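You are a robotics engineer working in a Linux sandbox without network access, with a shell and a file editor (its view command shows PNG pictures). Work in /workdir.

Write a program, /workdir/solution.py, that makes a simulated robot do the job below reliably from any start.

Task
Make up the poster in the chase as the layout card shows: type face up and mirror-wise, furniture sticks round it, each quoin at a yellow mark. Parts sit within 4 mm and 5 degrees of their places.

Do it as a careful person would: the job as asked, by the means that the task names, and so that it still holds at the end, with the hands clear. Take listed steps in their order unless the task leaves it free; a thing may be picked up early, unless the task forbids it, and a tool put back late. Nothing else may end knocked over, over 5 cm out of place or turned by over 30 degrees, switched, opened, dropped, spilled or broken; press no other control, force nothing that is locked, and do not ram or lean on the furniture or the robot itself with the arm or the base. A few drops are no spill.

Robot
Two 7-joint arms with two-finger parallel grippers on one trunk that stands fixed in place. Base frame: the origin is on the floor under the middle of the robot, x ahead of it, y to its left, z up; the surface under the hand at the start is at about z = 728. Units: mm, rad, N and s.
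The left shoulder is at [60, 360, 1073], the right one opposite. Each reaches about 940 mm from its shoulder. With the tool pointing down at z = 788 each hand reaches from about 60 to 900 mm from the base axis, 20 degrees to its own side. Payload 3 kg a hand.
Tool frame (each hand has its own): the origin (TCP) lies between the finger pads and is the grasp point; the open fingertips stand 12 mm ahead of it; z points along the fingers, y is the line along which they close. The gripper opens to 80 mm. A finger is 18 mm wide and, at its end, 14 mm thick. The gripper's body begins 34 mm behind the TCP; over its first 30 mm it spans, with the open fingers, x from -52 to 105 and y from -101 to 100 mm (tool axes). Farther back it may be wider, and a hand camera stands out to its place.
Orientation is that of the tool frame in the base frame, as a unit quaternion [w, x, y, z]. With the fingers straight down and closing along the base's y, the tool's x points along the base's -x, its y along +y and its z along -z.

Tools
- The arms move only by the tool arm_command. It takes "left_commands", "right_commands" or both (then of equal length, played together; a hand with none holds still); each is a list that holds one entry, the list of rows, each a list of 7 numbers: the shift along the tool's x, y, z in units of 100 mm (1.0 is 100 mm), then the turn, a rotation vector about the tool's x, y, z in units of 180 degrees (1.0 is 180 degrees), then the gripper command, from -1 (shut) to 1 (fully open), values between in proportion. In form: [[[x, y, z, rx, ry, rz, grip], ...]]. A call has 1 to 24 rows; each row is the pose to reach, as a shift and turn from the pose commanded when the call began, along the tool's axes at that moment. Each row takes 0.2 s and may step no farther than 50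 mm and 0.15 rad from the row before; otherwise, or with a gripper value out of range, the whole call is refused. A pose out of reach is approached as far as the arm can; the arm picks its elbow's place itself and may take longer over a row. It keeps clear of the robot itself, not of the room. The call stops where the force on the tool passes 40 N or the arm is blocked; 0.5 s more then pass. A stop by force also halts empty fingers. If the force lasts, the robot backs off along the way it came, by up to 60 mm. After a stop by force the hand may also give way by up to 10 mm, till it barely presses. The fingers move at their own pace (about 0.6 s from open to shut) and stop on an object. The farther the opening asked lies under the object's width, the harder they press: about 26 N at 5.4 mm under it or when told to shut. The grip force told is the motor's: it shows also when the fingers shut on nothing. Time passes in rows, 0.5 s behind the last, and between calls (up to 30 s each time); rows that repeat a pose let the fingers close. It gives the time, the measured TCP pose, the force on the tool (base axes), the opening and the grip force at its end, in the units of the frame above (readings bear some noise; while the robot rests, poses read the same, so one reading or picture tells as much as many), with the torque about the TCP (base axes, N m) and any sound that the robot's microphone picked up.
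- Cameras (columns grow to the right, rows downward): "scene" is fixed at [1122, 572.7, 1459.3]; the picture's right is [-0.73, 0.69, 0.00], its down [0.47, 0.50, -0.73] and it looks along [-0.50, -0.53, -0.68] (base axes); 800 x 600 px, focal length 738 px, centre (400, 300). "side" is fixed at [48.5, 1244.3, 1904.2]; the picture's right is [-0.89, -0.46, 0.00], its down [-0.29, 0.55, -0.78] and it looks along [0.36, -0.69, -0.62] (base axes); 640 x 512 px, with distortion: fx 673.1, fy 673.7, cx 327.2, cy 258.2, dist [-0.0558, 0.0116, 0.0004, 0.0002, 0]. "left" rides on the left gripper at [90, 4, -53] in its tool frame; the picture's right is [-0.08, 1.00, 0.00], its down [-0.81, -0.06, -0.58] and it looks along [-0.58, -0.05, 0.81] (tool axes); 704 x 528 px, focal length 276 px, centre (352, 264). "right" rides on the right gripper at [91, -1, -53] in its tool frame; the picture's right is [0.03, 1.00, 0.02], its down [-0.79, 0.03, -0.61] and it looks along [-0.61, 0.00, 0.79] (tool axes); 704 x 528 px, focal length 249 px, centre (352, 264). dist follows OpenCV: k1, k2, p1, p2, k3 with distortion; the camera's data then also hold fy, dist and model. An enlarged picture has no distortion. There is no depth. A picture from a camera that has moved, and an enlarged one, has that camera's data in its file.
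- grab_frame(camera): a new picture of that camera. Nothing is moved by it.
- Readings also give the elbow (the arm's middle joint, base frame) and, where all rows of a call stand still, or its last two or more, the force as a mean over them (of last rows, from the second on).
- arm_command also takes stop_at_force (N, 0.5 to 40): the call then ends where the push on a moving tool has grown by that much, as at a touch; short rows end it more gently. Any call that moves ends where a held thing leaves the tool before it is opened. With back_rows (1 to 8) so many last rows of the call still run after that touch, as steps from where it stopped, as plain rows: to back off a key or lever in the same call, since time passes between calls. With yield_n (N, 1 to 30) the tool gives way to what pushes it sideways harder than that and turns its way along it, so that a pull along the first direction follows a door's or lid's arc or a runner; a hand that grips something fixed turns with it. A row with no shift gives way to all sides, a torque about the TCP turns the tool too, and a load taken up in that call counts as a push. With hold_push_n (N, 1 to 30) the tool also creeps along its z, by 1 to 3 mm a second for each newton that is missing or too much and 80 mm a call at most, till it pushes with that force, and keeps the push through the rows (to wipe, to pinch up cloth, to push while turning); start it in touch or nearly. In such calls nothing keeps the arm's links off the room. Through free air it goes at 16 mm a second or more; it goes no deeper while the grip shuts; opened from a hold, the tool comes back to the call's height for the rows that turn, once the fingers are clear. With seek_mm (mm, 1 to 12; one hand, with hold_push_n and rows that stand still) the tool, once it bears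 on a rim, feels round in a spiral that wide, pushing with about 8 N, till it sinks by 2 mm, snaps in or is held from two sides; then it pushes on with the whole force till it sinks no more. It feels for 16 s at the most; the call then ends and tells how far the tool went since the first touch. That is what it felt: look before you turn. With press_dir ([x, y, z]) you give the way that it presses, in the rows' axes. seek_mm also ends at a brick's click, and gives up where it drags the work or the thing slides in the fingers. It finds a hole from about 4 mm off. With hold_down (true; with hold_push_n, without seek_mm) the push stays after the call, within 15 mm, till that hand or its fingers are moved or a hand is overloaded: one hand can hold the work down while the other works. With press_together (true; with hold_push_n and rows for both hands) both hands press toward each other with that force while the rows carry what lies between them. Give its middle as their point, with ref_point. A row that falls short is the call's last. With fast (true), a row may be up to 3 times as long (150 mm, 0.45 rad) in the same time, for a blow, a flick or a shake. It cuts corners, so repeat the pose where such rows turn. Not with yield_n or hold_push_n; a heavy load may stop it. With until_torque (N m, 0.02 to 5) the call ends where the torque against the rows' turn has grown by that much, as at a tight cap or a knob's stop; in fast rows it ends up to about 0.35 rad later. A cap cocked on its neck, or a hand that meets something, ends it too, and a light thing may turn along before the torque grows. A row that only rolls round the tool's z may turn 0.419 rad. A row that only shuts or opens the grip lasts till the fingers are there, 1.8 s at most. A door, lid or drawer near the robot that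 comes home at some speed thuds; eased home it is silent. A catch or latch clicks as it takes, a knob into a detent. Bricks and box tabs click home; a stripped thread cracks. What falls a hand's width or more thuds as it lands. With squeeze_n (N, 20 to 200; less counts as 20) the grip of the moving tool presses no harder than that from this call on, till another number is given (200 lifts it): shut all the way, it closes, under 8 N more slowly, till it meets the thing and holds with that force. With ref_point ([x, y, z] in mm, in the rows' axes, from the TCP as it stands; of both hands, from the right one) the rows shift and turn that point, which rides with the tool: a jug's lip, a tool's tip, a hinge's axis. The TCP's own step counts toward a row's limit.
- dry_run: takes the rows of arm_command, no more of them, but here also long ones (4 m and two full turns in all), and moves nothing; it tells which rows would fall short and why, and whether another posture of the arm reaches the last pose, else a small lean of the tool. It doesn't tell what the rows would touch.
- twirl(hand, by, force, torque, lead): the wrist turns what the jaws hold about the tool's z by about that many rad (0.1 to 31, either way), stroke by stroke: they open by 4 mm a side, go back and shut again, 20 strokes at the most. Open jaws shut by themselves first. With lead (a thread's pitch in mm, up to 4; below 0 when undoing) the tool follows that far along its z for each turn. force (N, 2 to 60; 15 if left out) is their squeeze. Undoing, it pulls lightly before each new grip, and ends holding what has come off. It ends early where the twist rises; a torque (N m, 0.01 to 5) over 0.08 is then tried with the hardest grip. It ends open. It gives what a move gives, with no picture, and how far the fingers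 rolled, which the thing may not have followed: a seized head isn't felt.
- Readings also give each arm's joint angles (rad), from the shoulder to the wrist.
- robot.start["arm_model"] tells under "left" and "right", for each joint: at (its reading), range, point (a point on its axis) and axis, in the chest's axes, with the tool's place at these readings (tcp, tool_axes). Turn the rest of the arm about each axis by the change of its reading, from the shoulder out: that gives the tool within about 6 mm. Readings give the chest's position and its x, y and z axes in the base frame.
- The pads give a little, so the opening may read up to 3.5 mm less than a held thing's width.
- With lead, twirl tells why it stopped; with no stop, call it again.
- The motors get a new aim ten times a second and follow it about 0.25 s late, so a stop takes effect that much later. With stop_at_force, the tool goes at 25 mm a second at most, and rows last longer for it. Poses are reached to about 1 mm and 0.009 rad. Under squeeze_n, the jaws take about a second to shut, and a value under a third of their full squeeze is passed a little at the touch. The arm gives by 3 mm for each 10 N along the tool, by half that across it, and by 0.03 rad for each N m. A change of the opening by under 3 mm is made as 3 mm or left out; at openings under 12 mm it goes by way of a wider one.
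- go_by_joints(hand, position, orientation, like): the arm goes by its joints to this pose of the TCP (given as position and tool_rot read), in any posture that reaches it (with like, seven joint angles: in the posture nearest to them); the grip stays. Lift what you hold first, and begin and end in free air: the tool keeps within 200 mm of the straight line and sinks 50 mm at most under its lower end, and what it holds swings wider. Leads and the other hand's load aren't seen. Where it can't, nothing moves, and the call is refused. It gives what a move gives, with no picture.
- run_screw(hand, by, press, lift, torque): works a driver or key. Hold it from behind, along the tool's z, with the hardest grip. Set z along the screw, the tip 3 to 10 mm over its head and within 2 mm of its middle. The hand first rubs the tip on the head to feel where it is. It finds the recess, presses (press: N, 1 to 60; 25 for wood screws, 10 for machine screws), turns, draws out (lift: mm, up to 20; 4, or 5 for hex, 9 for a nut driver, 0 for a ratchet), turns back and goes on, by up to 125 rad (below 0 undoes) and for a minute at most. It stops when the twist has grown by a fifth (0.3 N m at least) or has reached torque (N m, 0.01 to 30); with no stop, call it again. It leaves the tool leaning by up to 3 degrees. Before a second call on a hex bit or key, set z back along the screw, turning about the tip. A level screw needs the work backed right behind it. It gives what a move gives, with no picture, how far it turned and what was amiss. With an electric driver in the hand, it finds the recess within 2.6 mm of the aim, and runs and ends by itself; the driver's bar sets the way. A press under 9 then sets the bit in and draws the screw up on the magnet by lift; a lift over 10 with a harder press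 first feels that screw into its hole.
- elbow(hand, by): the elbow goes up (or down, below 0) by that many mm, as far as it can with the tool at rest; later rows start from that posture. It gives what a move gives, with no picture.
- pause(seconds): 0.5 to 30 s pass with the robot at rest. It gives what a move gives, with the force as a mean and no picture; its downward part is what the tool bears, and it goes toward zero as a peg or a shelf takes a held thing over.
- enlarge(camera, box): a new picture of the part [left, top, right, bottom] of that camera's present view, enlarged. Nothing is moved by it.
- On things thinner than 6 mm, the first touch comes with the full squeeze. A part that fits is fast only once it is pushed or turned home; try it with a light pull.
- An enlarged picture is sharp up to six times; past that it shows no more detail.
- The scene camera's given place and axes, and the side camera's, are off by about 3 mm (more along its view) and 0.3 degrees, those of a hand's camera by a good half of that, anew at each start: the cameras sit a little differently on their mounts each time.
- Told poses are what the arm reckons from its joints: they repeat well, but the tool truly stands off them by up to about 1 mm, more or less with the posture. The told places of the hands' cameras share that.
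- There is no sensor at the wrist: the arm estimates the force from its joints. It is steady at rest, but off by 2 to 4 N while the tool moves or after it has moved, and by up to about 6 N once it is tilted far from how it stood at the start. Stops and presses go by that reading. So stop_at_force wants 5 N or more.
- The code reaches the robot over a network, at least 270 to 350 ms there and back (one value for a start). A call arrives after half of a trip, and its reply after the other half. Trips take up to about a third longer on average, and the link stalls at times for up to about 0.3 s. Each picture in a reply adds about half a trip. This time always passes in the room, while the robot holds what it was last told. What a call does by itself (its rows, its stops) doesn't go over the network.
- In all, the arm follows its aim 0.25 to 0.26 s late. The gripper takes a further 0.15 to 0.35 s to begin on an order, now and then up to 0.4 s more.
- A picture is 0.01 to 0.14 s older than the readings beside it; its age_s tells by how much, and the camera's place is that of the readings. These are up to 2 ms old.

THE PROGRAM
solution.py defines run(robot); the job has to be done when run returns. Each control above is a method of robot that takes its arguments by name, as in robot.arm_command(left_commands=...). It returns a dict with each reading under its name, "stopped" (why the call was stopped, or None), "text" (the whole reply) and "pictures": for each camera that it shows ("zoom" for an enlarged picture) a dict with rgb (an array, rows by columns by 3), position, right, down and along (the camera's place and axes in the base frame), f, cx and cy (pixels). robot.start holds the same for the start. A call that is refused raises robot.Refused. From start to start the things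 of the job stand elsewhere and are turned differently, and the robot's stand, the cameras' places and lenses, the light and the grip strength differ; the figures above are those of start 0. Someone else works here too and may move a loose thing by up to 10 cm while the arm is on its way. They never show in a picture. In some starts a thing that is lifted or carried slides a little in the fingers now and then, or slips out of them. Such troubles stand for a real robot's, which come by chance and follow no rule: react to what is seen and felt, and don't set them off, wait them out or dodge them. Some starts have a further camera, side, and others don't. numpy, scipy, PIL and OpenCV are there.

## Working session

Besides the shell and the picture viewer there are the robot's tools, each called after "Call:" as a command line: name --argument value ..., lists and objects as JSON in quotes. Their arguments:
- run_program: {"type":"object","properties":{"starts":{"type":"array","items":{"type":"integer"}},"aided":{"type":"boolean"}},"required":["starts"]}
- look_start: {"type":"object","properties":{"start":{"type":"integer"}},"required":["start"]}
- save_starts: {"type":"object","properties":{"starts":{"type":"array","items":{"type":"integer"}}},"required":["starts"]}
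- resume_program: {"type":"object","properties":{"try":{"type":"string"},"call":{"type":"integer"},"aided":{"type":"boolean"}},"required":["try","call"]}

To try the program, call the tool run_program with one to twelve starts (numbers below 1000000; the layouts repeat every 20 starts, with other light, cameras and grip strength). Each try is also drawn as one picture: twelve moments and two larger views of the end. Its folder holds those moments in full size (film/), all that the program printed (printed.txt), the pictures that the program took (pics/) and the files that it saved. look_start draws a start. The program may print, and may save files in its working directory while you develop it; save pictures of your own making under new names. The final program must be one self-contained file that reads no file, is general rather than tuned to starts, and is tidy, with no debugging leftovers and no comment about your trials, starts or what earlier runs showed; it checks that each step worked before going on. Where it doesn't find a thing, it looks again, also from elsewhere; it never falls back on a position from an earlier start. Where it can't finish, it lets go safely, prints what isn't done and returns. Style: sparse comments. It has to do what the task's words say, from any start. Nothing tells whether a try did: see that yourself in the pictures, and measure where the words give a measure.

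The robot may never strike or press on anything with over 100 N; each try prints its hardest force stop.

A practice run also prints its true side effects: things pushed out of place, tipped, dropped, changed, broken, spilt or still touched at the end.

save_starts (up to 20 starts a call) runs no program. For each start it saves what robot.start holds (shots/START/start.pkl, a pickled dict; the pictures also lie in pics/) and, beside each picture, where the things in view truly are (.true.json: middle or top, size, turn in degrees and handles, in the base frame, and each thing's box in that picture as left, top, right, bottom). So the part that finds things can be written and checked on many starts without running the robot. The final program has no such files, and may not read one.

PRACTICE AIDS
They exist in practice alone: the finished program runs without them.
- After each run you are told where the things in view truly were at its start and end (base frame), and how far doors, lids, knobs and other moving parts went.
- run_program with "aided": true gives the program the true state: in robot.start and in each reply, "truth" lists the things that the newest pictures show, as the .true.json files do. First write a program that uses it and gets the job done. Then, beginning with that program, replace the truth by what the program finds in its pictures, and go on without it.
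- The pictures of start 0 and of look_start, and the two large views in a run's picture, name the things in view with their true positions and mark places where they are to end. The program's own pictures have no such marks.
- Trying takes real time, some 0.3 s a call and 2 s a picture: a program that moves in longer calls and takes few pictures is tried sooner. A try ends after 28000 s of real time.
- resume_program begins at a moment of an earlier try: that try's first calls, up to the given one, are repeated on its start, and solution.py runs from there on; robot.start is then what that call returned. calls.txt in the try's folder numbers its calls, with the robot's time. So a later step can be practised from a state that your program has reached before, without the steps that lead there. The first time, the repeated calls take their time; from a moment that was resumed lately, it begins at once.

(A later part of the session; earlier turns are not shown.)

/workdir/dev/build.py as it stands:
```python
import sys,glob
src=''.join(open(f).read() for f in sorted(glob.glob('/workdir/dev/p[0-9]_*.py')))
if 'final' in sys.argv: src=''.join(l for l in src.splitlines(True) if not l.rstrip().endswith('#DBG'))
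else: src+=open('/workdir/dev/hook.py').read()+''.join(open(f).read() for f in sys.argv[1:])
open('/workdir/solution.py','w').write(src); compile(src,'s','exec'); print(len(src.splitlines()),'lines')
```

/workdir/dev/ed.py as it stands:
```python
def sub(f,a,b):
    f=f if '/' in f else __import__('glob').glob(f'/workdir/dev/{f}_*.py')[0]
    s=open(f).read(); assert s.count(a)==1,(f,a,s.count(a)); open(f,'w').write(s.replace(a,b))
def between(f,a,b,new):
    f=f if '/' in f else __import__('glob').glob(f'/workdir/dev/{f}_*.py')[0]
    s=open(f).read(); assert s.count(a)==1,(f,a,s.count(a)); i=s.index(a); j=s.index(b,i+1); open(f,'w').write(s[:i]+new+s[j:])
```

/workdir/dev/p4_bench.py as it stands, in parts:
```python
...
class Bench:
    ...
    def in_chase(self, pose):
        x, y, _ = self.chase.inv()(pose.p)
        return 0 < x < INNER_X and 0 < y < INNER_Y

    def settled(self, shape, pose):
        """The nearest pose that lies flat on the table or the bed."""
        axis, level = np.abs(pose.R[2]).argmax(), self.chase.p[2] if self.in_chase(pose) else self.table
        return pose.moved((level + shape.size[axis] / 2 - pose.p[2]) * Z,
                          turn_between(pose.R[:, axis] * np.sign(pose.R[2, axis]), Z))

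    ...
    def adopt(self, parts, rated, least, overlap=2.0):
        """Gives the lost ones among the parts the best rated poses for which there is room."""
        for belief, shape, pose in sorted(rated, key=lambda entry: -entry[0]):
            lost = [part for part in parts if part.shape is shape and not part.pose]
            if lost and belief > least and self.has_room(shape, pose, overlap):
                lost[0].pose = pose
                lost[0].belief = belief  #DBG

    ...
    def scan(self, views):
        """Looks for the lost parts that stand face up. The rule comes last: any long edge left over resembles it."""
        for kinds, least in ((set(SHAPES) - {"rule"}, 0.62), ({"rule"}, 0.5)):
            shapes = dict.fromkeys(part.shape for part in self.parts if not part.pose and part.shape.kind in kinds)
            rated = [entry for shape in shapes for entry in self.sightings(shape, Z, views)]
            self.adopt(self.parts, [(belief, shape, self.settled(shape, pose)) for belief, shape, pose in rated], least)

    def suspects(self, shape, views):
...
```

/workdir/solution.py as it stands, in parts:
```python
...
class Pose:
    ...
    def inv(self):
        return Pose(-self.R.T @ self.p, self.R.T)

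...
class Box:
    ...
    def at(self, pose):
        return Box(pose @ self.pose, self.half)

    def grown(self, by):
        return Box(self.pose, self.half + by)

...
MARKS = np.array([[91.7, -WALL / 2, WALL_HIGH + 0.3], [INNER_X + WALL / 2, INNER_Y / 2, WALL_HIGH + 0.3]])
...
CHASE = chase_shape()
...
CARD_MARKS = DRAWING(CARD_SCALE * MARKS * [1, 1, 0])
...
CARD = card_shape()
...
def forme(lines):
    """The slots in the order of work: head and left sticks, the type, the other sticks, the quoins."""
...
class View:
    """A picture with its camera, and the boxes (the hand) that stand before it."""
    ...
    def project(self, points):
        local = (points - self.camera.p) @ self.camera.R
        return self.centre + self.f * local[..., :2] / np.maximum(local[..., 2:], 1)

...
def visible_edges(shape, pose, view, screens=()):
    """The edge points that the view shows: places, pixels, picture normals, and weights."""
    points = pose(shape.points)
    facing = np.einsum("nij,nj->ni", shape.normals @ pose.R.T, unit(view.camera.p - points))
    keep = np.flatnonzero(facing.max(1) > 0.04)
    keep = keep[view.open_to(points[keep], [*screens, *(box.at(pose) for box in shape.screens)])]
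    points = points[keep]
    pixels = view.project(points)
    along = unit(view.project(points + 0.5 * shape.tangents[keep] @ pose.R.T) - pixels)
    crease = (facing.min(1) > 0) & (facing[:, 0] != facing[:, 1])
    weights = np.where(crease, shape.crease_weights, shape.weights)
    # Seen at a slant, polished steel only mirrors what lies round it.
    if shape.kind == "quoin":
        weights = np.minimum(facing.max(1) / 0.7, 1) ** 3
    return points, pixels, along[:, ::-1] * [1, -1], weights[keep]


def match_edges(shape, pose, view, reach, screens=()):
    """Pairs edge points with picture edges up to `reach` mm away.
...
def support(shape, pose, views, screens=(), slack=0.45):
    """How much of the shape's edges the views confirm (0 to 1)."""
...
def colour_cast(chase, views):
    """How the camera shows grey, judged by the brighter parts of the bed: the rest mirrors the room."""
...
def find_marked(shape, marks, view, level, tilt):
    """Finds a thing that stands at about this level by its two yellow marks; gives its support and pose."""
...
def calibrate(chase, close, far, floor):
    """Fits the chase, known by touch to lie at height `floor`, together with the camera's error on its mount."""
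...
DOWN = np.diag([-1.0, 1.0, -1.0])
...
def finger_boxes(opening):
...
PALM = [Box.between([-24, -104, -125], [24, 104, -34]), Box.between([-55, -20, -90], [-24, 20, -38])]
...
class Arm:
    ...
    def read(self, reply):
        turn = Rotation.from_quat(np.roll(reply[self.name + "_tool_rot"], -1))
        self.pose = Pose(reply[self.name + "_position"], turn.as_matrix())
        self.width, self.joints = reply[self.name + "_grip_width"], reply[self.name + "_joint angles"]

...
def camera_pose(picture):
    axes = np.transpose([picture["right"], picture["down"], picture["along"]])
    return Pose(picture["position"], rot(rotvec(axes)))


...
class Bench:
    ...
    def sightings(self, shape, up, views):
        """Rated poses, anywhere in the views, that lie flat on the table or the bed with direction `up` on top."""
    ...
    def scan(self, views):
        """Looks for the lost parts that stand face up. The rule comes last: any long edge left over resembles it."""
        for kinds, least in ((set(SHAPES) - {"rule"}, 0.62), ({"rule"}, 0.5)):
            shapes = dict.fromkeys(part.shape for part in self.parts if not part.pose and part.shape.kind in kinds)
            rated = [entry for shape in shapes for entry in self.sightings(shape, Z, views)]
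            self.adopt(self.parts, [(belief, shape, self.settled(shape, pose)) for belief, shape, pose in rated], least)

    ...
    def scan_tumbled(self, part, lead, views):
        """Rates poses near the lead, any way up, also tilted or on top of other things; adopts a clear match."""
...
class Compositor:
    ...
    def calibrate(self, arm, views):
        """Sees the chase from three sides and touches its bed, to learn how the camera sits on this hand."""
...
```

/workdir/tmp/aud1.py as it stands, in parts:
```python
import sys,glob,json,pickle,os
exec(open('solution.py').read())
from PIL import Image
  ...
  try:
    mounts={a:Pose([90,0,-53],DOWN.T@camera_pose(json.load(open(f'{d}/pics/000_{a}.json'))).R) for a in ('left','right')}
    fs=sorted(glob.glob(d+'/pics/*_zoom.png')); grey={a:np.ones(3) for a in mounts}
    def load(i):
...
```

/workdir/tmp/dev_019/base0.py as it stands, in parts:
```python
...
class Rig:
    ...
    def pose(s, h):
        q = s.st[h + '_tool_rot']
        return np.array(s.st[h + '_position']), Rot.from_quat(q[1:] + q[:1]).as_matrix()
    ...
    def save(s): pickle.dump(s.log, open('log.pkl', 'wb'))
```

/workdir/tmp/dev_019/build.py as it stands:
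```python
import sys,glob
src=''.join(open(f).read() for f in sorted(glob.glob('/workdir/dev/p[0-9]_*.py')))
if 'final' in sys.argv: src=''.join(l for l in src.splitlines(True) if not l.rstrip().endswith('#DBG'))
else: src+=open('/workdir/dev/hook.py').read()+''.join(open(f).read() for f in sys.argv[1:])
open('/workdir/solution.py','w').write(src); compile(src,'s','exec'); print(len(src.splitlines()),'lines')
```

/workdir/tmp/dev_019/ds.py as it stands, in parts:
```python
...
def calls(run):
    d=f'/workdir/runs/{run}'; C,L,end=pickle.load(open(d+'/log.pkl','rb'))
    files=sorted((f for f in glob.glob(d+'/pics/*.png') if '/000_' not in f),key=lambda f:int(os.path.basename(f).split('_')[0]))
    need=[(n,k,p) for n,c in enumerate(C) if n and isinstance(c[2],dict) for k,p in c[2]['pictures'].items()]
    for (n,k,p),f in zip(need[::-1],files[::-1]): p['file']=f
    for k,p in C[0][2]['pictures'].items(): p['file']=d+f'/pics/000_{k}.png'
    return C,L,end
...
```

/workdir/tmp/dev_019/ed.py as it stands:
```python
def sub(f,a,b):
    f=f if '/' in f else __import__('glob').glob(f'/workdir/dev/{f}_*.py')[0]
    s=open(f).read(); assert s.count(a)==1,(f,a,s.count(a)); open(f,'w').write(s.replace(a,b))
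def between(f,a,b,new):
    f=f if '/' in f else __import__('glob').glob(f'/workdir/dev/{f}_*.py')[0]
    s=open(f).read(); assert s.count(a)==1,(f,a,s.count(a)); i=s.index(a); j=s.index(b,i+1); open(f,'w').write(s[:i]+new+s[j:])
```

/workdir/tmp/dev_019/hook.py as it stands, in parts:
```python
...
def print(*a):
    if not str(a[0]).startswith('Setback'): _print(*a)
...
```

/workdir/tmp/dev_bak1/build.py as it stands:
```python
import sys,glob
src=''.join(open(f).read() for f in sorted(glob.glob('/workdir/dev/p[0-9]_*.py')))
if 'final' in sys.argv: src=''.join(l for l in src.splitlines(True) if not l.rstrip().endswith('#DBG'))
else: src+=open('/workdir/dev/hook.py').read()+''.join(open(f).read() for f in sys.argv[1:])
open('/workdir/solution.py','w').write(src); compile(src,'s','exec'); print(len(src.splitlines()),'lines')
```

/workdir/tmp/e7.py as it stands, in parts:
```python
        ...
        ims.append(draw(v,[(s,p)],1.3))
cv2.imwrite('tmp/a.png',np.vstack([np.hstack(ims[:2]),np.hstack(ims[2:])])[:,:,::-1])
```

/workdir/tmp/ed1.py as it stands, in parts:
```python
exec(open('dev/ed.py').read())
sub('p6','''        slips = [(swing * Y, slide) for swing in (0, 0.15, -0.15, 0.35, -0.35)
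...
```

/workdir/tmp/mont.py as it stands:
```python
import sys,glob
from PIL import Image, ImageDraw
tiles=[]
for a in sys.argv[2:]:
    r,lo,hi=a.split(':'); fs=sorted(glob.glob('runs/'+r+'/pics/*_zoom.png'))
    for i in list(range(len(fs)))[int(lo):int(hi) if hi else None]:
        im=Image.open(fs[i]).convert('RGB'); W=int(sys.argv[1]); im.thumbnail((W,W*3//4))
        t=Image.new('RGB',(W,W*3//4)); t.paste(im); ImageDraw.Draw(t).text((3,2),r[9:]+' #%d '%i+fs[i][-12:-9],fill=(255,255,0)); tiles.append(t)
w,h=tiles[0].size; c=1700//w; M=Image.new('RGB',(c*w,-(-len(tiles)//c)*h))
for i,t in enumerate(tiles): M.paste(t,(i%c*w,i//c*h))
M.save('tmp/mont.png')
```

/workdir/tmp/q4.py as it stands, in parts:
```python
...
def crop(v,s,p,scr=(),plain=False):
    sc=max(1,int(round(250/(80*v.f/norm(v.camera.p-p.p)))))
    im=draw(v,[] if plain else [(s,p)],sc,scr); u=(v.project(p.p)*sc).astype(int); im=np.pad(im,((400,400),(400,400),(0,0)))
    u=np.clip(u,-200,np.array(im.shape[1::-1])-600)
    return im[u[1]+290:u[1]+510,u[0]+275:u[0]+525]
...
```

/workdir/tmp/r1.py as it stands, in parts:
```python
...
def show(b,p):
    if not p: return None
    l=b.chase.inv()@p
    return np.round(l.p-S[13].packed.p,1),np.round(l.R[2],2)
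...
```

```bash
cd /workdir && python3 tmp/mont.py 340 044_start46646:21:31 044_start46646:43:58 044_start46646:62:67 && cp tmp/mont.png tmp/mont_a.png; python3 tmp/mont.py 340 044_start46646:67:71 044_start46646:78:94 044_start46646:104:114
```

```text
(no output)
```

View /workdir/tmp/mont_a.png

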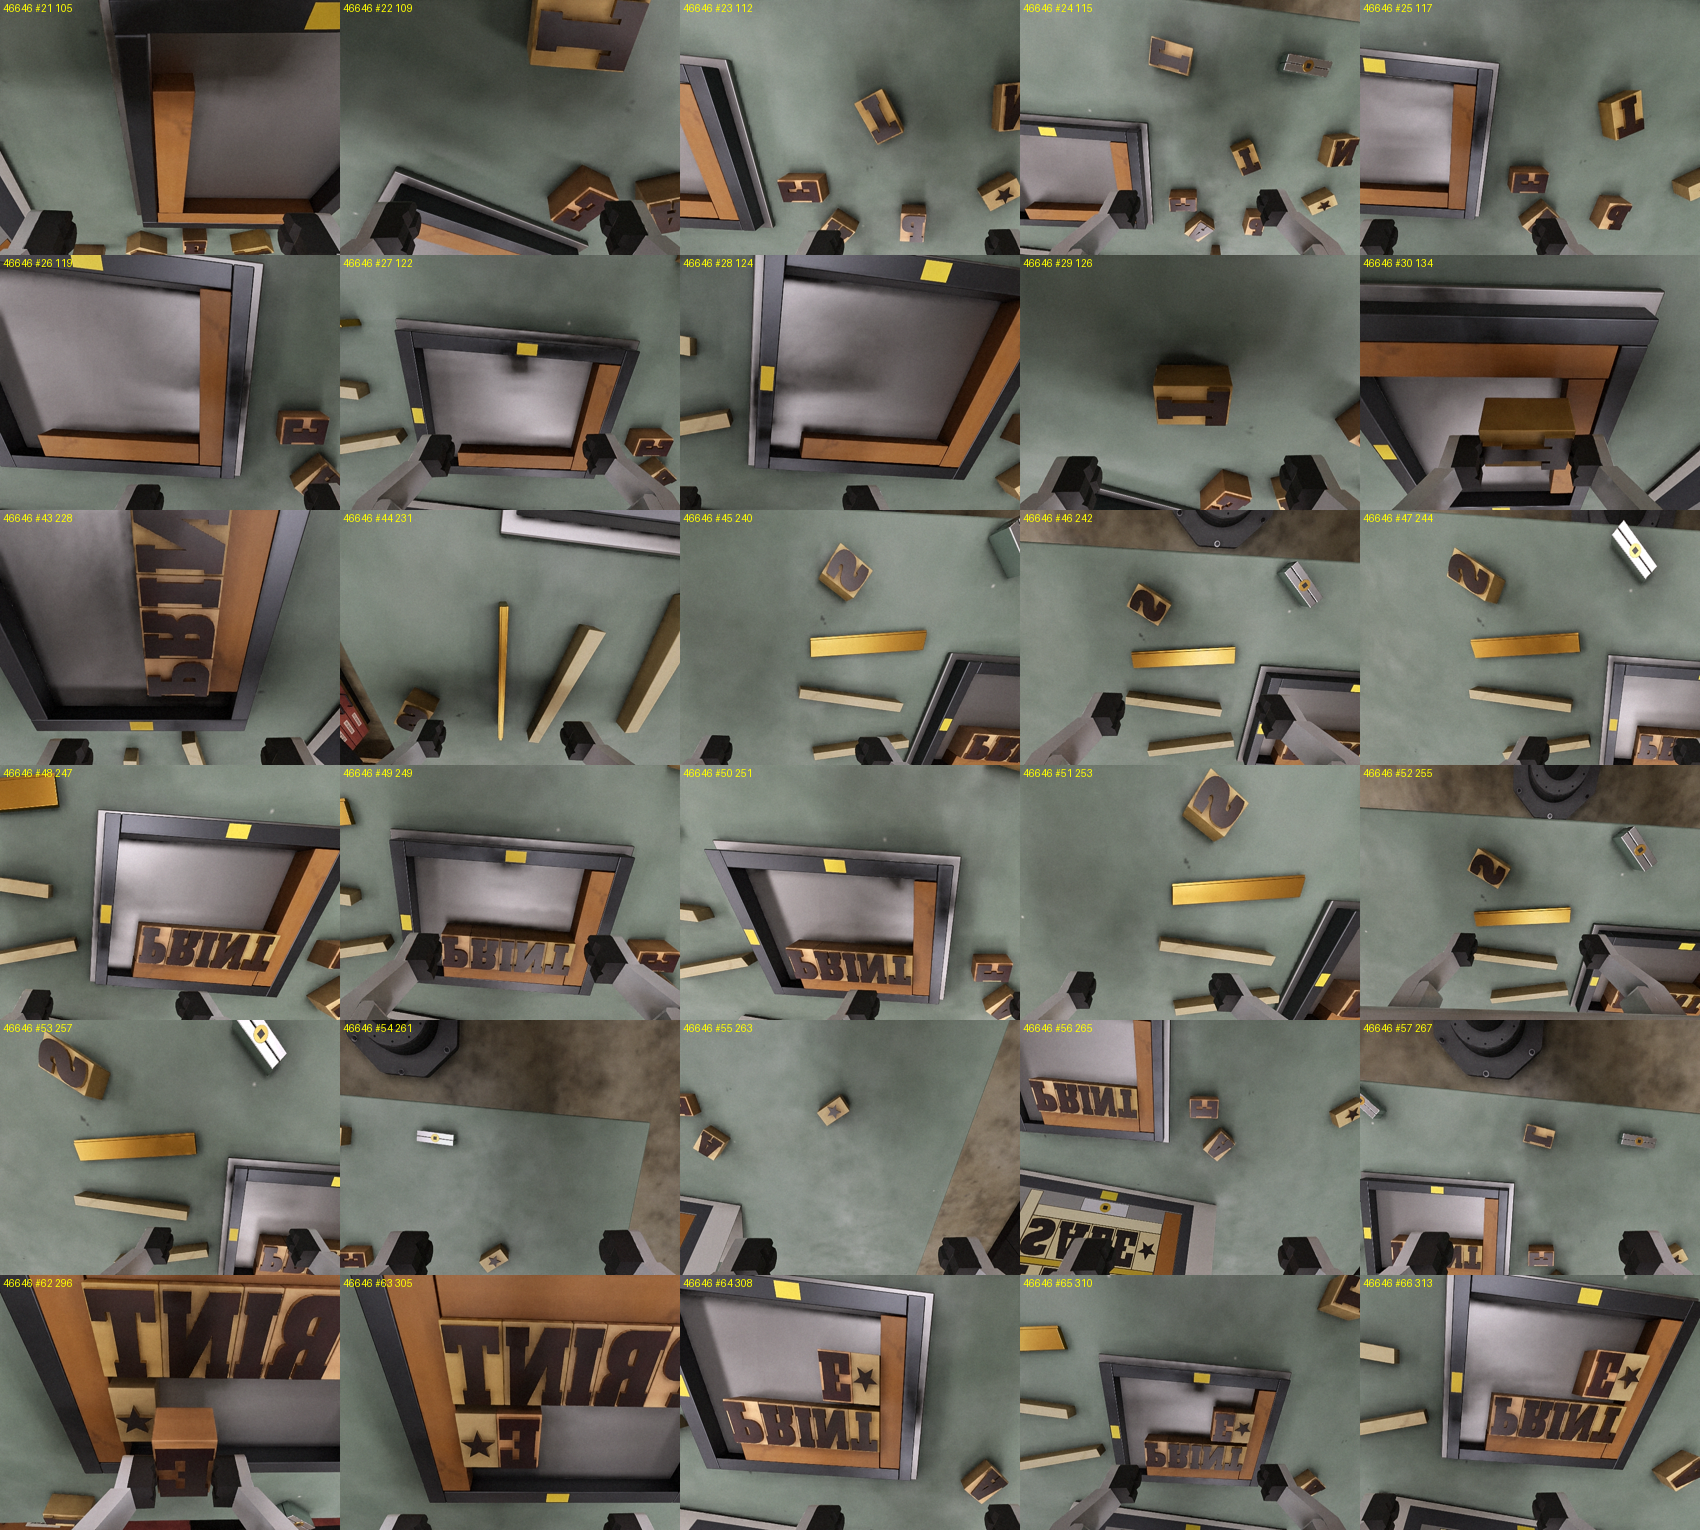

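View /workdir/tmp/mont.png

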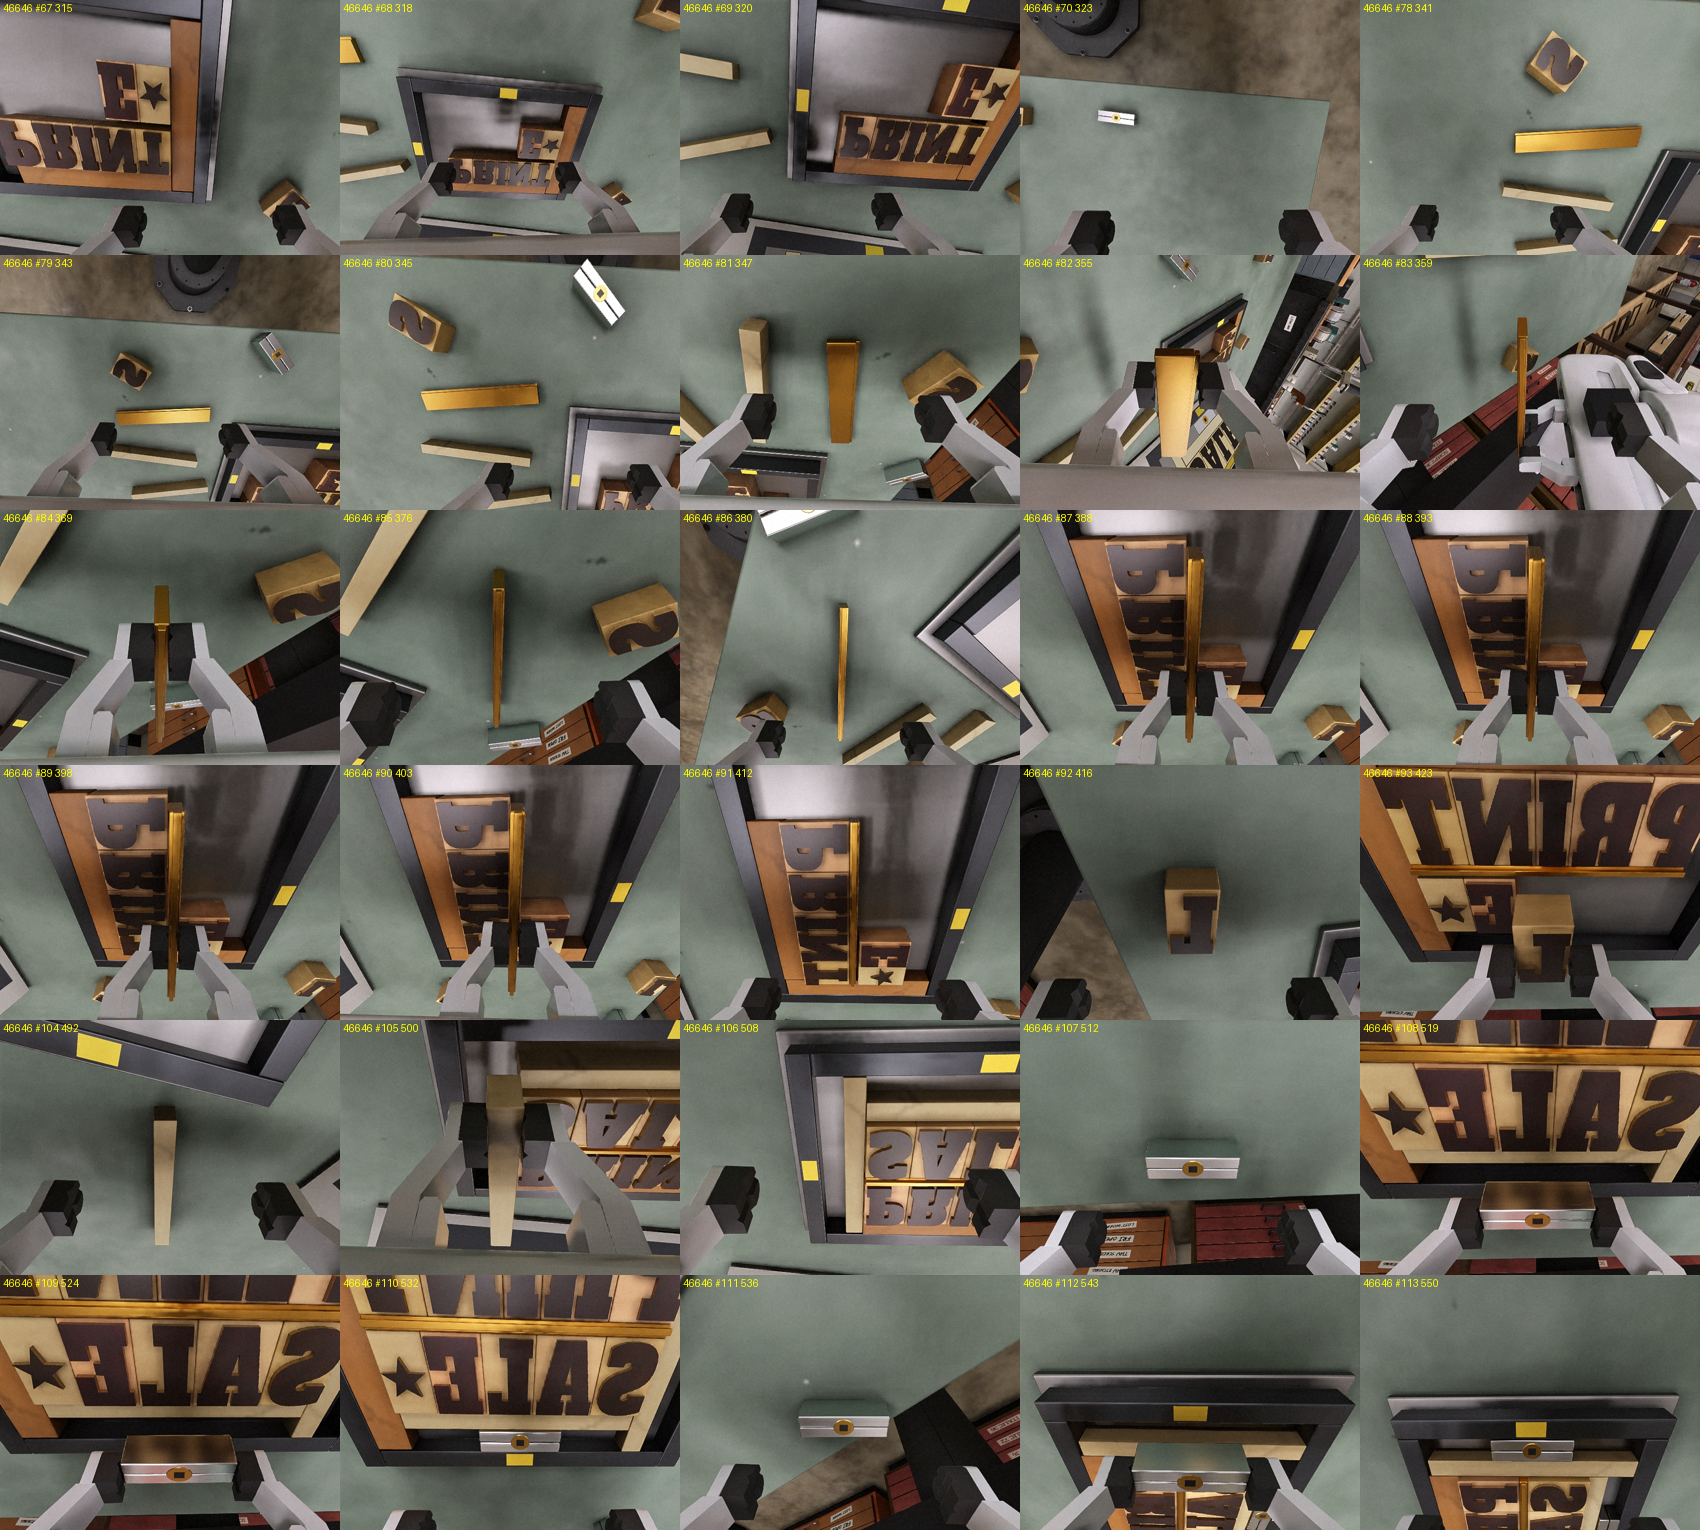

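```bash
cd /workdir && cat > tmp/ld.py <<'EOF'
import sys,glob,json,pickle,os,time
exec(open('solution.py').read())
from PIL import Image, ImageDraw
cv2.setNumThreads(1)
LN=[['T','N','I','R','P'],['star','E','L','A','S']]; S=forme(LN)
class Run:
    def __init__(s,d):
        s.d=d='runs/'+d
        s.mounts={a:Pose([90,0,-53],DOWN.T@camera_pose(json.load(open(f'{d}/pics/000_{a}.json'))).R) for a in ('left','right')}
        s.fs=sorted(glob.glob(d+'/pics/*_zoom.png')); s.grey={a:np.ones(3) for a in s.mounts}; s.corr={a:Pose() for a in s.mounts}
    def load(s,i,a=None):
        f=s.fs[i]; j=json.load(open(f[:-4]+'.json')); rgb=np.array(Image.open(f).convert('RGB')); cam=camera_pose(j)
        a=a or (('left' if i<4 or i>12 else 'right') if 0<=i<16 else min(s.mounts,key=lambda a:abs((cam@s.mounts[a].inv()).R[2,1])))
        tool=cam@s.mounts[a].inv()
        v=View(rgb,cam@s.corr[a],j['f'],[j['cx']-.5,j['cy']-.5],[b.grown(3).at(tool) for b in finger_boxes(80)+PALM],s.grey[a]); v.arm=a; return v
    def bench(s,floor,scan=True):
        V=[s.load(i) for i in range(16)]
        ch=max((find_marked(CHASE,MARKS,v,734,.002) for v in V[:8]),key=lambda p:p[0])[1]
        card=find_marked(CARD,CARD_MARKS,V[8],ch.p[2]-6,.01)[1]
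        for a,close,far in (('right',V[10:13],V[4:8]),('left',V[13:16],V[:4])):
            ch,s.corr[a]=calibrate(ch,close,far,floor); s.grey[a][:]=colour_cast(ch,close)
        b=Bench(); b.chase,b.card,b.table=ch,card,ch.p[2]-6
        if scan: b.scan(V[:4]); b.scan(V[4:8])
        return b
def put(b,n):
    used=[]
    for s in S[:n]:
        p=next(p for p in b.parts if p.shape is s.shape and p not in used); used.append(p); p.pose=b.chase@s.packed
def overlay(shape,pose,v,scr=(),k=3):
    pts,ways,off,clear,pitch,share=match_edges(shape,pose,v,1.0,scr)
    good=clear*np.clip(2-np.abs(off)/np.hypot(.45,.6*pitch),0,1); px=v.project(pts)
    lo,hi=px.min(0)-15,px.max(0)+15; lo=lo.astype(int); hi=hi.astype(int)
    im=Image.fromarray(v.rgb).crop((*lo,*hi)); k=min(800/im.width,330/im.height); im=im.resize((int(im.width*k),int(im.height*k)),Image.BICUBIC); raw=im.copy(); dr=ImageDraw.Draw(im)
    for p,g in zip((px-lo+.5)*k,good): dr.ellipse([*(p-1),*(p+1)],fill=(int(255*(1-g)),int(255*g),int(255*(1-g))))
    return raw,im
def sheet(pairs,f='tmp/a.png'):
    M=Image.new('RGB',(1600,sum(p[0].height for p in pairs))); y=0
    for a,c in pairs: M.paste(a,(0,y)); M.paste(c,(800,y)); y+=a.height
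    M.save(f)
EOF
cat > tmp/u1.py <<'EOF'
exec(open('tmp/ld.py').read())
r=Run('044_start46646'); b=r.bench(745.2); put(b,7)
rule=next(p for p in b.parts if p.shape.kind=='rule'); lead=rule.pose; pairs=[]
for ids in ((45,46,47),(51,52,53),(78,79,80)):
    vs=[r.load(i) for i in ids]; rule.pose=None
    rated=b.scan_tumbled(rule,lead,vs); rule.pose=None
    seen=[]
    for be,sh,p in sorted(rated,key=lambda e:-e[0]):
        key=tuple(np.round(p.R[2],1)*[1,1,1])+tuple(np.round(p.R[:,2]))+tuple(np.round(p.p/3))
        if key not in seen and len(seen)<4: seen.append(key); print(ids,'%.2f'%be,p.p.round(1),p.R[2].round(2),p.R[:,2].round(2),['%.2f'%support(sh,p,[v]) for v in vs])
    p=max(rated,key=lambda e:e[0])[2]
    if ids[0]<60: pairs+=[overlay(rule.shape,p,v) for v in vs]
sheet(pairs)
vs=[r.load(i) for i in range(54,58)]; rule.pose=None
for be,sh,p in sorted(b.sightings(rule.shape,Z,vs),key=lambda e:-e[0])[:4]: print('sweep %.2f'%be,(b.chase.inv()@p).p.round(1),S[7].place.p)
EOF
python3 tmp/u1.py
```

```text
(45, 46, 47) 0.61 [ 477.8 -179.8  742.4] [-0. -1. -0.] [-1.   -0.06 -0.  ] ['0.51', '0.57', '0.60']
(45, 46, 47) 0.60 [ 477.7 -179.5  743.9] [-0.   -0.98  0.18] [-0.98 -0.05  0.18] ['0.63', '0.73', '0.52']
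(45, 46, 47) 0.58 [ 477.2 -179.5  749.4] [ 0.03 -0.91  0.42] [-0.9  -0.07  0.42] ['0.68', '0.54', '0.56']
(45, 46, 47) 0.58 [ 477.8 -179.9  742.4] [-0.  1. -0.] [-1.   -0.06 -0.  ] ['0.51', '0.58', '0.60']
(51, 52, 53) 0.63 [ 477.7 -179.8  742.6] [-0. -1. -0.] [-1.   -0.06 -0.  ] ['0.55', '0.58', '0.61']
(51, 52, 53) 0.60 [ 477.7 -179.8  742.6] [ 0.  1. -0.] [-1.   -0.06 -0.  ] ['0.55', '0.59', '0.61']
(51, 52, 53) 0.55 [ 476.7 -178.9  747.9] [-0.06  1.   -0.01] [-1.   -0.06 -0.01] ['0.62', '0.52', '0.63']
(51, 52, 53) 0.54 [ 477.2 -179.2  748.1] [ 0.01 -0.92  0.4 ] [-0.92 -0.06  0.4 ] ['0.60', '0.56', '0.51']
(78, 79, 80) 0.65 [ 477.9 -179.7  742.4] [-0. -1. -0.] [-1.   -0.05 -0.  ] ['0.64', '0.57', '0.59']
(78, 79, 80) 0.62 [ 477.9 -179.7  742.4] [ 0.  1. -0.] [-1.   -0.05 -0.  ] ['0.64', '0.56', '0.60']
(78, 79, 80) 0.58 [ 477.8 -179.9  742.8] [ 0.   -1.    0.06] [-1.   -0.06  0.06] ['0.60', '0.65', '0.63']
(78, 79, 80) 0.57 [ 476.8 -179.8  748.7] [ 0.01 -0.93  0.37] [-0.93 -0.06  0.37] ['0.62', '0.53', '0.59']
sweep 0.58 [89.6 75.6 11.8] [91.7  75.2  11.65]
sweep 0.58 [89.6 75.6 11.8] [91.7  75.2  11.65]
sweep 0.00 [115.5 238.5   6. ] [91.7  75.2  11.65]
sweep 0.00 [115.5 238.5   6. ] [91.7  75.2  11.65]
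```

View /workdir/tmp/a.png

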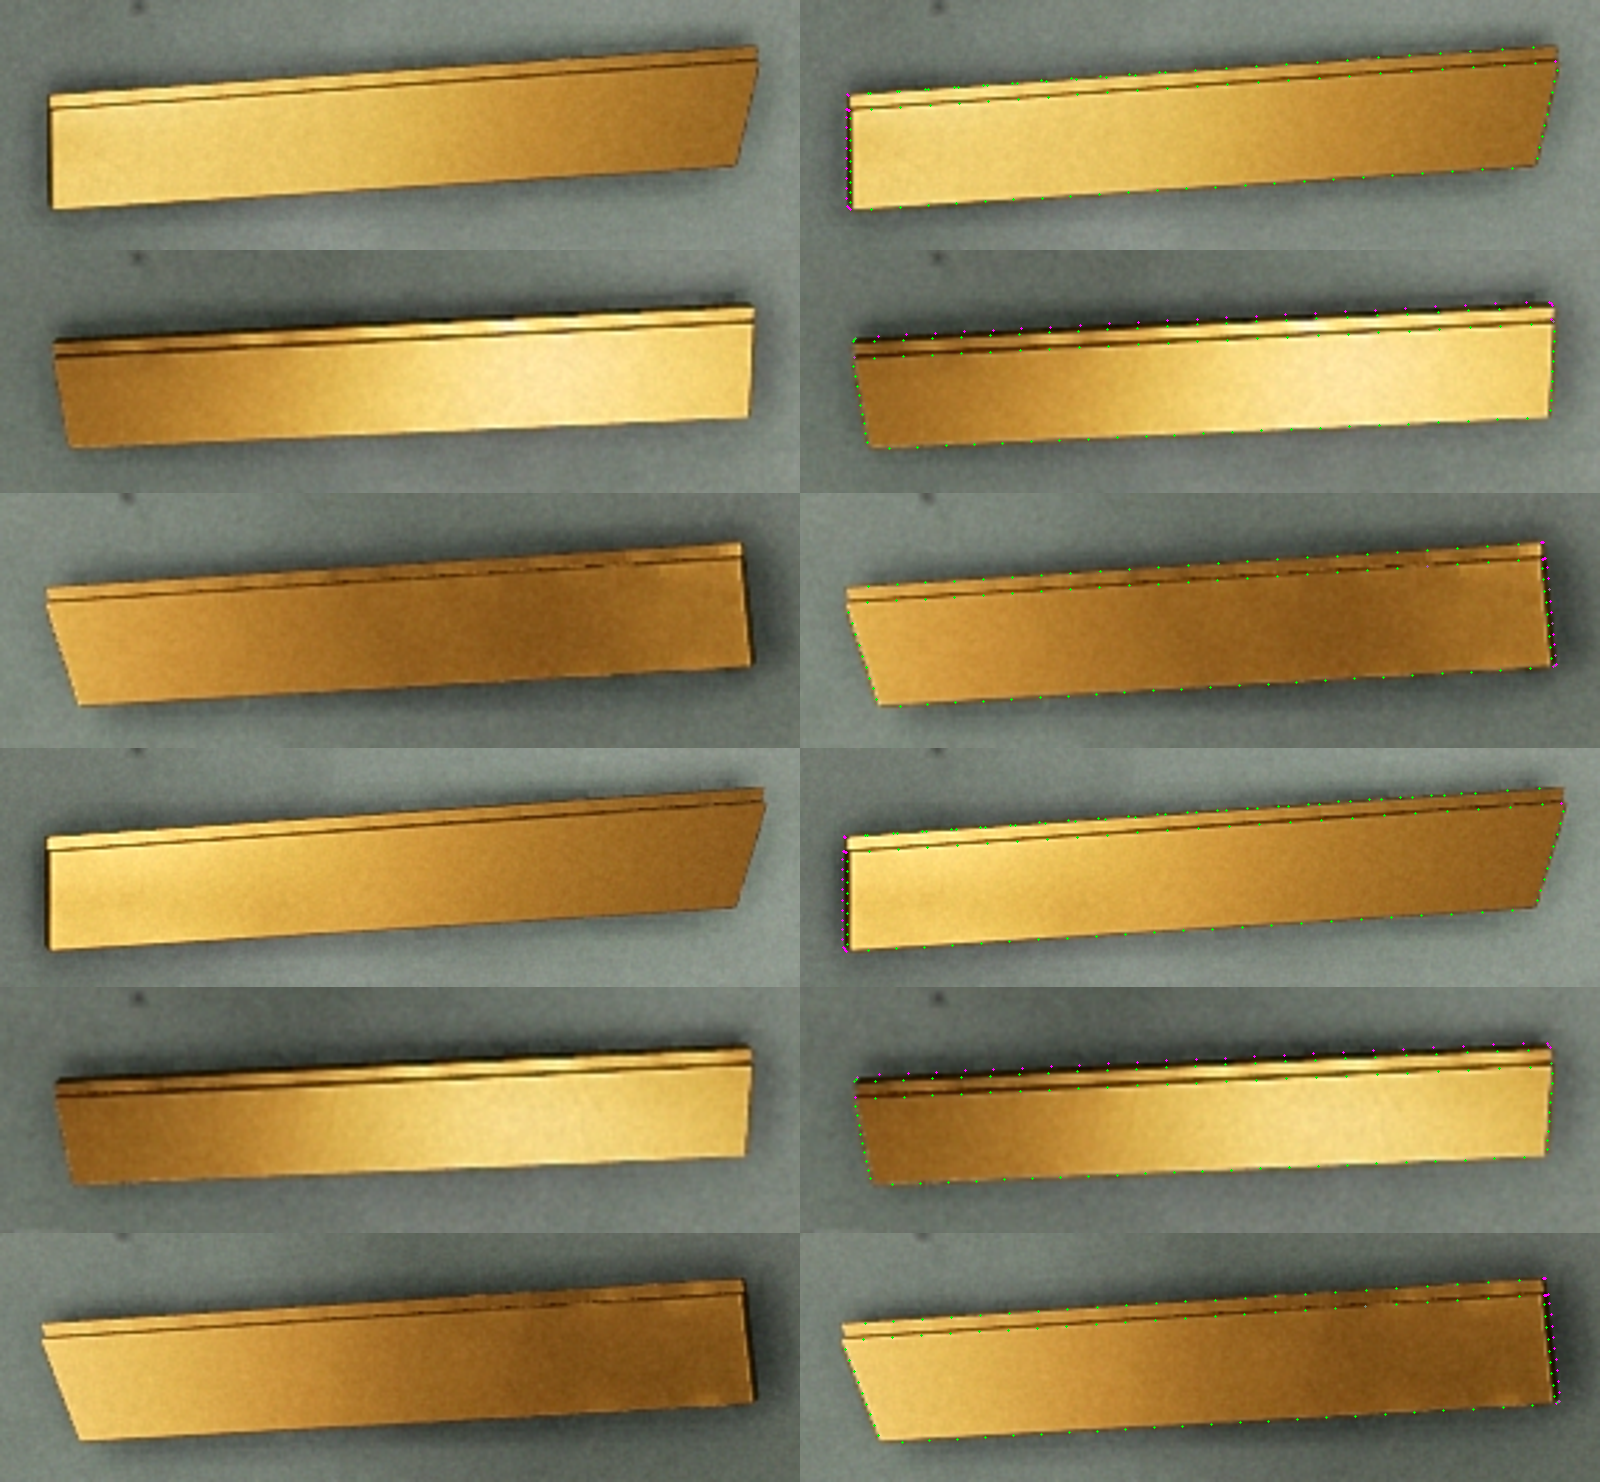

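```bash
cd /workdir && python3 - <<'EOF'
exec(open('dev/ed.py').read())
sub('p2','''    # Seen at a slant, polished steel only mirrors what lies round it.
''','''    if shape.kind == "rule" and abs(pose.R[2, 1]) > 0.95:
        weights = weights * (np.abs(shape.tangents[:, 1]) < 0.9)
    # Seen at a slant, polished steel only mirrors what lies round it.
''')
EOF
cp solution.py tmp/sol_a.py; python3 dev/build.py final
cat >> tmp/u1.py <<'EOF'
vs=[r.load(i) for i in (48,49,50)]; rule.pose=None
rated=b.scan_tumbled(rule,b.chase@S[7].packed,vs)
for be,sh,p in sorted(rated,key=lambda e:-e[0])[:12:3]: print('close %.2f'%be,(b.chase.inv()@p).p.round(1),p.R[2].round(2))
EOF
python3 tmp/u1.py; wc -l tmp/aud?.txt; grep -v "\[\]" tmp/aud?.txt
```

```text
1793 lines
(45, 46, 47) 0.79 [ 477.8 -179.9  742.4] [ 0. -1. -0.] [-1.   -0.06 -0.  ] ['0.80', '0.64', '0.86']
(45, 46, 47) 0.79 [ 477.8 -179.9  742.4] [-0.  1. -0.] [-1.   -0.06 -0.  ] ['0.80', '0.64', '0.86']
(45, 46, 47) 0.59 [ 477.9 -179.9  742.5] [-0. -1.  0.] [1.   0.06 0.  ] ['0.58', '0.46', '0.67']
(45, 46, 47) 0.58 [ 477.9 -179.9  742.5] [0. 1. 0.] [1.   0.06 0.  ] ['0.58', '0.46', '0.67']
(51, 52, 53) 0.79 [ 477.7 -179.8  742.7] [-0. -1. -0.] [-1.   -0.06 -0.  ] ['0.82', '0.64', '0.82']
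(51, 52, 53) 0.79 [ 477.7 -179.9  742.7] [ 0.  1. -0.] [-1.   -0.06 -0.  ] ['0.82', '0.64', '0.82']
(51, 52, 53) 0.58 [ 477.9 -179.8  742.7] [ 0. -1.  0.] [1.   0.06 0.  ] ['0.62', '0.43', '0.64']
(51, 52, 53) 0.58 [ 477.9 -179.9  742.7] [-0.  1.  0.] [1.   0.05 0.  ] ['0.62', '0.43', '0.63']
(78, 79, 80) 0.77 [ 477.9 -179.8  742.4] [-0. -1. -0.] [-1.   -0.06 -0.  ] ['0.78', '0.60', '0.82']
(78, 79, 80) 0.77 [ 477.9 -179.8  742.4] [ 0.  1. -0.] [-1.   -0.06 -0.  ] ['0.78', '0.60', '0.82']
(78, 79, 80) 0.71 [ 477.9 -179.8  742.5] [0.   1.   0.02] [-1.   -0.06  0.02] ['0.80', '0.60', '0.82']
(78, 79, 80) 0.71 [ 477.9 -179.8  742.5] [-0.   -1.    0.02] [-1.   -0.06  0.02] ['0.80', '0.60', '0.82']
sweep 0.58 [89.6 75.6 11.8] [91.7  75.2  11.65]
sweep 0.58 [89.6 75.6 11.8] [91.7  75.2  11.65]
sweep 0.00 [115.5 238.5   6. ] [91.7  75.2  11.65]
sweep 0.00 [115.5 238.5   6. ] [91.7  75.2  11.65]
close 0.50 [98.8 75.8 11.8] [-0.  0.  1.]
close 0.46 [96.8 76.9 12.9] [0. 0. 1.]
close 0.46 [96.8 76.9 12.9] [-0. -0.  1.]
close 0.40 [98.7 76.5 12. ] [ 0. -0. -1.]
  9 tmp/aud0.txt
  9 tmp/aud1.txt
 18 total
```

```bash
cd /workdir && python3 - <<'EOF'
exec(open('dev/ed.py').read())
sub('p4','''            rated = [entry for shape in shapes for entry in self.sightings(shape, Z, views)]
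            self.adopt(self.parts, [(belief, shape, self.settled(shape, pose)) for belief, shape, pose in rated], least)
''','''            # The many edges in the chase make chance matches likelier there.
            rated = [(belief - 0.2 * self.in_chase(pose), shape, self.settled(shape, pose))
                     for shape in shapes for belief, _, pose in self.sightings(shape, Z, views)]
            self.adopt(self.parts, rated, least)
''')
sub('p2','''    if shape.kind == "rule" and abs(pose.R[2, 1]) > 0.95:
''','''    # The upright edges of a rule on its side are too short to show.
    if shape.kind == "rule" and abs(pose.R[2, 1]) > 0.95:
''')
EOF
python3 dev/build.py final; python3 tmp/mont.py 340 044_start51151:51:63 044_start51151:68:84; python3 - <<'EOF'
for s in (51151,49949):
    L=[l.split() for l in open(f'/workdir/runs/044_start{s}/calls.txt')]; t=0; o=[]
    for l in L: o.append('|%s:'%l[0] if l[3]=='enlarge' else '%.1f'%(float(l[1])-t)); t=float(l[1])
    print(' '.join(o if s==51151 else o[:120]))
EOF
```

```text
1796 lines
2.2 3.1 2.5 |4: 2.7 |6: 3.2 |8: 2.8 |10: 3.5 2.5 |13: 2.7 |15: 3.1 |17: 2.7 |19: 3.4 |21: |22: 3.4 |24: 4.1 |26: 4.1 |28: 4.5 5.6 5.7 5.5 1.3 5.7 3.9 |36: 4.2 |38: 4.1 |40: 4.6 5.6 5.7 3.3 1.3 34.1 3.3 |48: 2.2 1.7 3.2 2.0 1.5 5.8 1.3 |56: 1.6 1.4 2.1 2.1 1.9 1.4 1.7 |64: 4.8 |66: 2.6 1.6 3.3 2.1 1.5 3.7 |73: 1.6 1.7 2.3 1.8 2.2 2.1 1.5 1.7 |82: 5.7 |84: 2.2 1.6 2.5 1.9 1.5 5.2 |91: 1.6 1.7 3.2 1.9 2.3 2.0 1.5 1.7 |100: 5.7 3.5 |103: 2.0 1.7 2.5 2.0 1.4 5.0 |110: 1.6 1.5 3.9 1.9 2.1 1.8 1.6 1.7 |119: 6.4 |121: 2.1 1.8 2.5 1.9 1.5 3.3 |128: 1.7 1.5 3.3 1.9 2.1 1.7 1.5 1.7 |137: 6.8 |139: 2.2 1.7 2.7 1.9 1.5 5.8 |146: 1.6 1.5 4.0 2.0 2.1 1.9 1.4 1.8 |155: 4.8 |157: 2.1 1.7 2.5 1.9 1.5 5.8 1.0 |165: 1.6 1.5 3.8 1.9 2.1 1.7 1.5 1.7 |174: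 5.9 4.2 |177: 2.7 1.7 2.5 1.9 1.5 3.9 |184: 1.6 1.5 3.0 1.7 2.3 2.0 1.4 1.7 |193: 6.0 3.1 |196: 2.6 1.7 2.5 1.9 1.5 5.7 2.0 |204: 1.7 1.5 4.0 2.1 1.8 1.9 1.5 2.2 |213: 7.4 1.9 |216: 2.1 1.7 2.5 1.9 1.5 5.8 1.9 |224: 1.7 1.6 3.1 2.3 1.9 1.9 1.5 1.7 |233: 7.6 1.3 |236: 2.3 1.7 2.5 1.7 1.6 5.8 1.0 |244: 1.7 1.6 3.2 2.3 1.9 1.9 1.4 2.3 |253: 5.1 |255: 2.2 1.7 2.5 2.2 1.4 5.4 |262: 1.6 1.5 3.1 2.3 1.9 1.9 1.5 1.7 |271: 7.5 |273: 2.1 1.7 2.5 1.8 1.6 1.6 2.1 3.1 |282: 2.5 |284: 2.3 |286: 10.7 |288: 2.6 |290: 2.5 |292: 6.1 |294: 2.2 1.7 2.5 2.1 1.5 3.5 |301: 1.8 1.5 3.0 2.3 1.7 1.9 1.4 1.7 |310: 7.6 3.9 |313: 2.5 1.7 3.1 1.9 1.5 5.8 1.5 |321: 1.7 1.5 4.1 1.7 2.4 1.9 1.5 1.7 |330: 5.7 |332: 2.4 1.7 3.1 1.9 1.5 4.1 |339: 1.6 1.4 3.6 2.7 2.1 1.5 1.6 |347: 8.7 1.1 |350: 2.1 1.8 3.2 1.9 1.5 2.9 |357: 1.7 1.7 1.9 2.0 1.5 1.7 |364: 7.5 1.9 2.7 |368: 1.9 1.7 3.3 1.9 1.5 1.6 2.1 3.3 |377: 2.5 |379: 2.5 |381: 7.0 |383: 2.5 |385: 2.5 |387: 7.0 |389: 1.9 1.7 3.3 2.0 1.5 5.8 1.3 |397: 1.7 1.7 2.1 1.9 1.5 1.7 |404: 4.5 |406: 2.5 |408: 2.5 |410: 6.9
2.8 3.2 2.4 |4: 2.6 |6: 3.0 |8: 2.7 |10: 3.5 2.4 |13: 2.6 |15: 2.9 |17: 2.6 |19: 3.2 |21: |22: 3.1 |24: 4.0 |26: 4.0 |28: 4.1 5.7 5.6 4.3 1.3 5.4 4.1 |36: 4.1 |38: 4.2 |40: 4.2 5.7 5.6 5.4 1.3 34.0 4.3 |48: 2.6 1.7 3.1 1.8 1.4 4.5 |55: 1.5 1.4 2.0 2.0 1.8 1.4 1.7 |63: 4.9 |65: 2.5 1.6 3.0 1.9 1.4 4.1 |72: 1.5 1.4 2.1 2.1 2.0 1.8 1.4 1.7 |81: 5.3 4.0 |84: 2.4 1.6 2.4 1.8 1.5 5.8 3.6 |92: 1.5 1.6 3.1 2.5 1.8 1.8 1.4 1.7 |101: 4.3 |103: 2.1 1.6 2.4 1.9 1.4 4.1 |110: 1.6 1.4 3.8 1.6 2.0 1.6 1.6 1.6 |119: 6.5
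```

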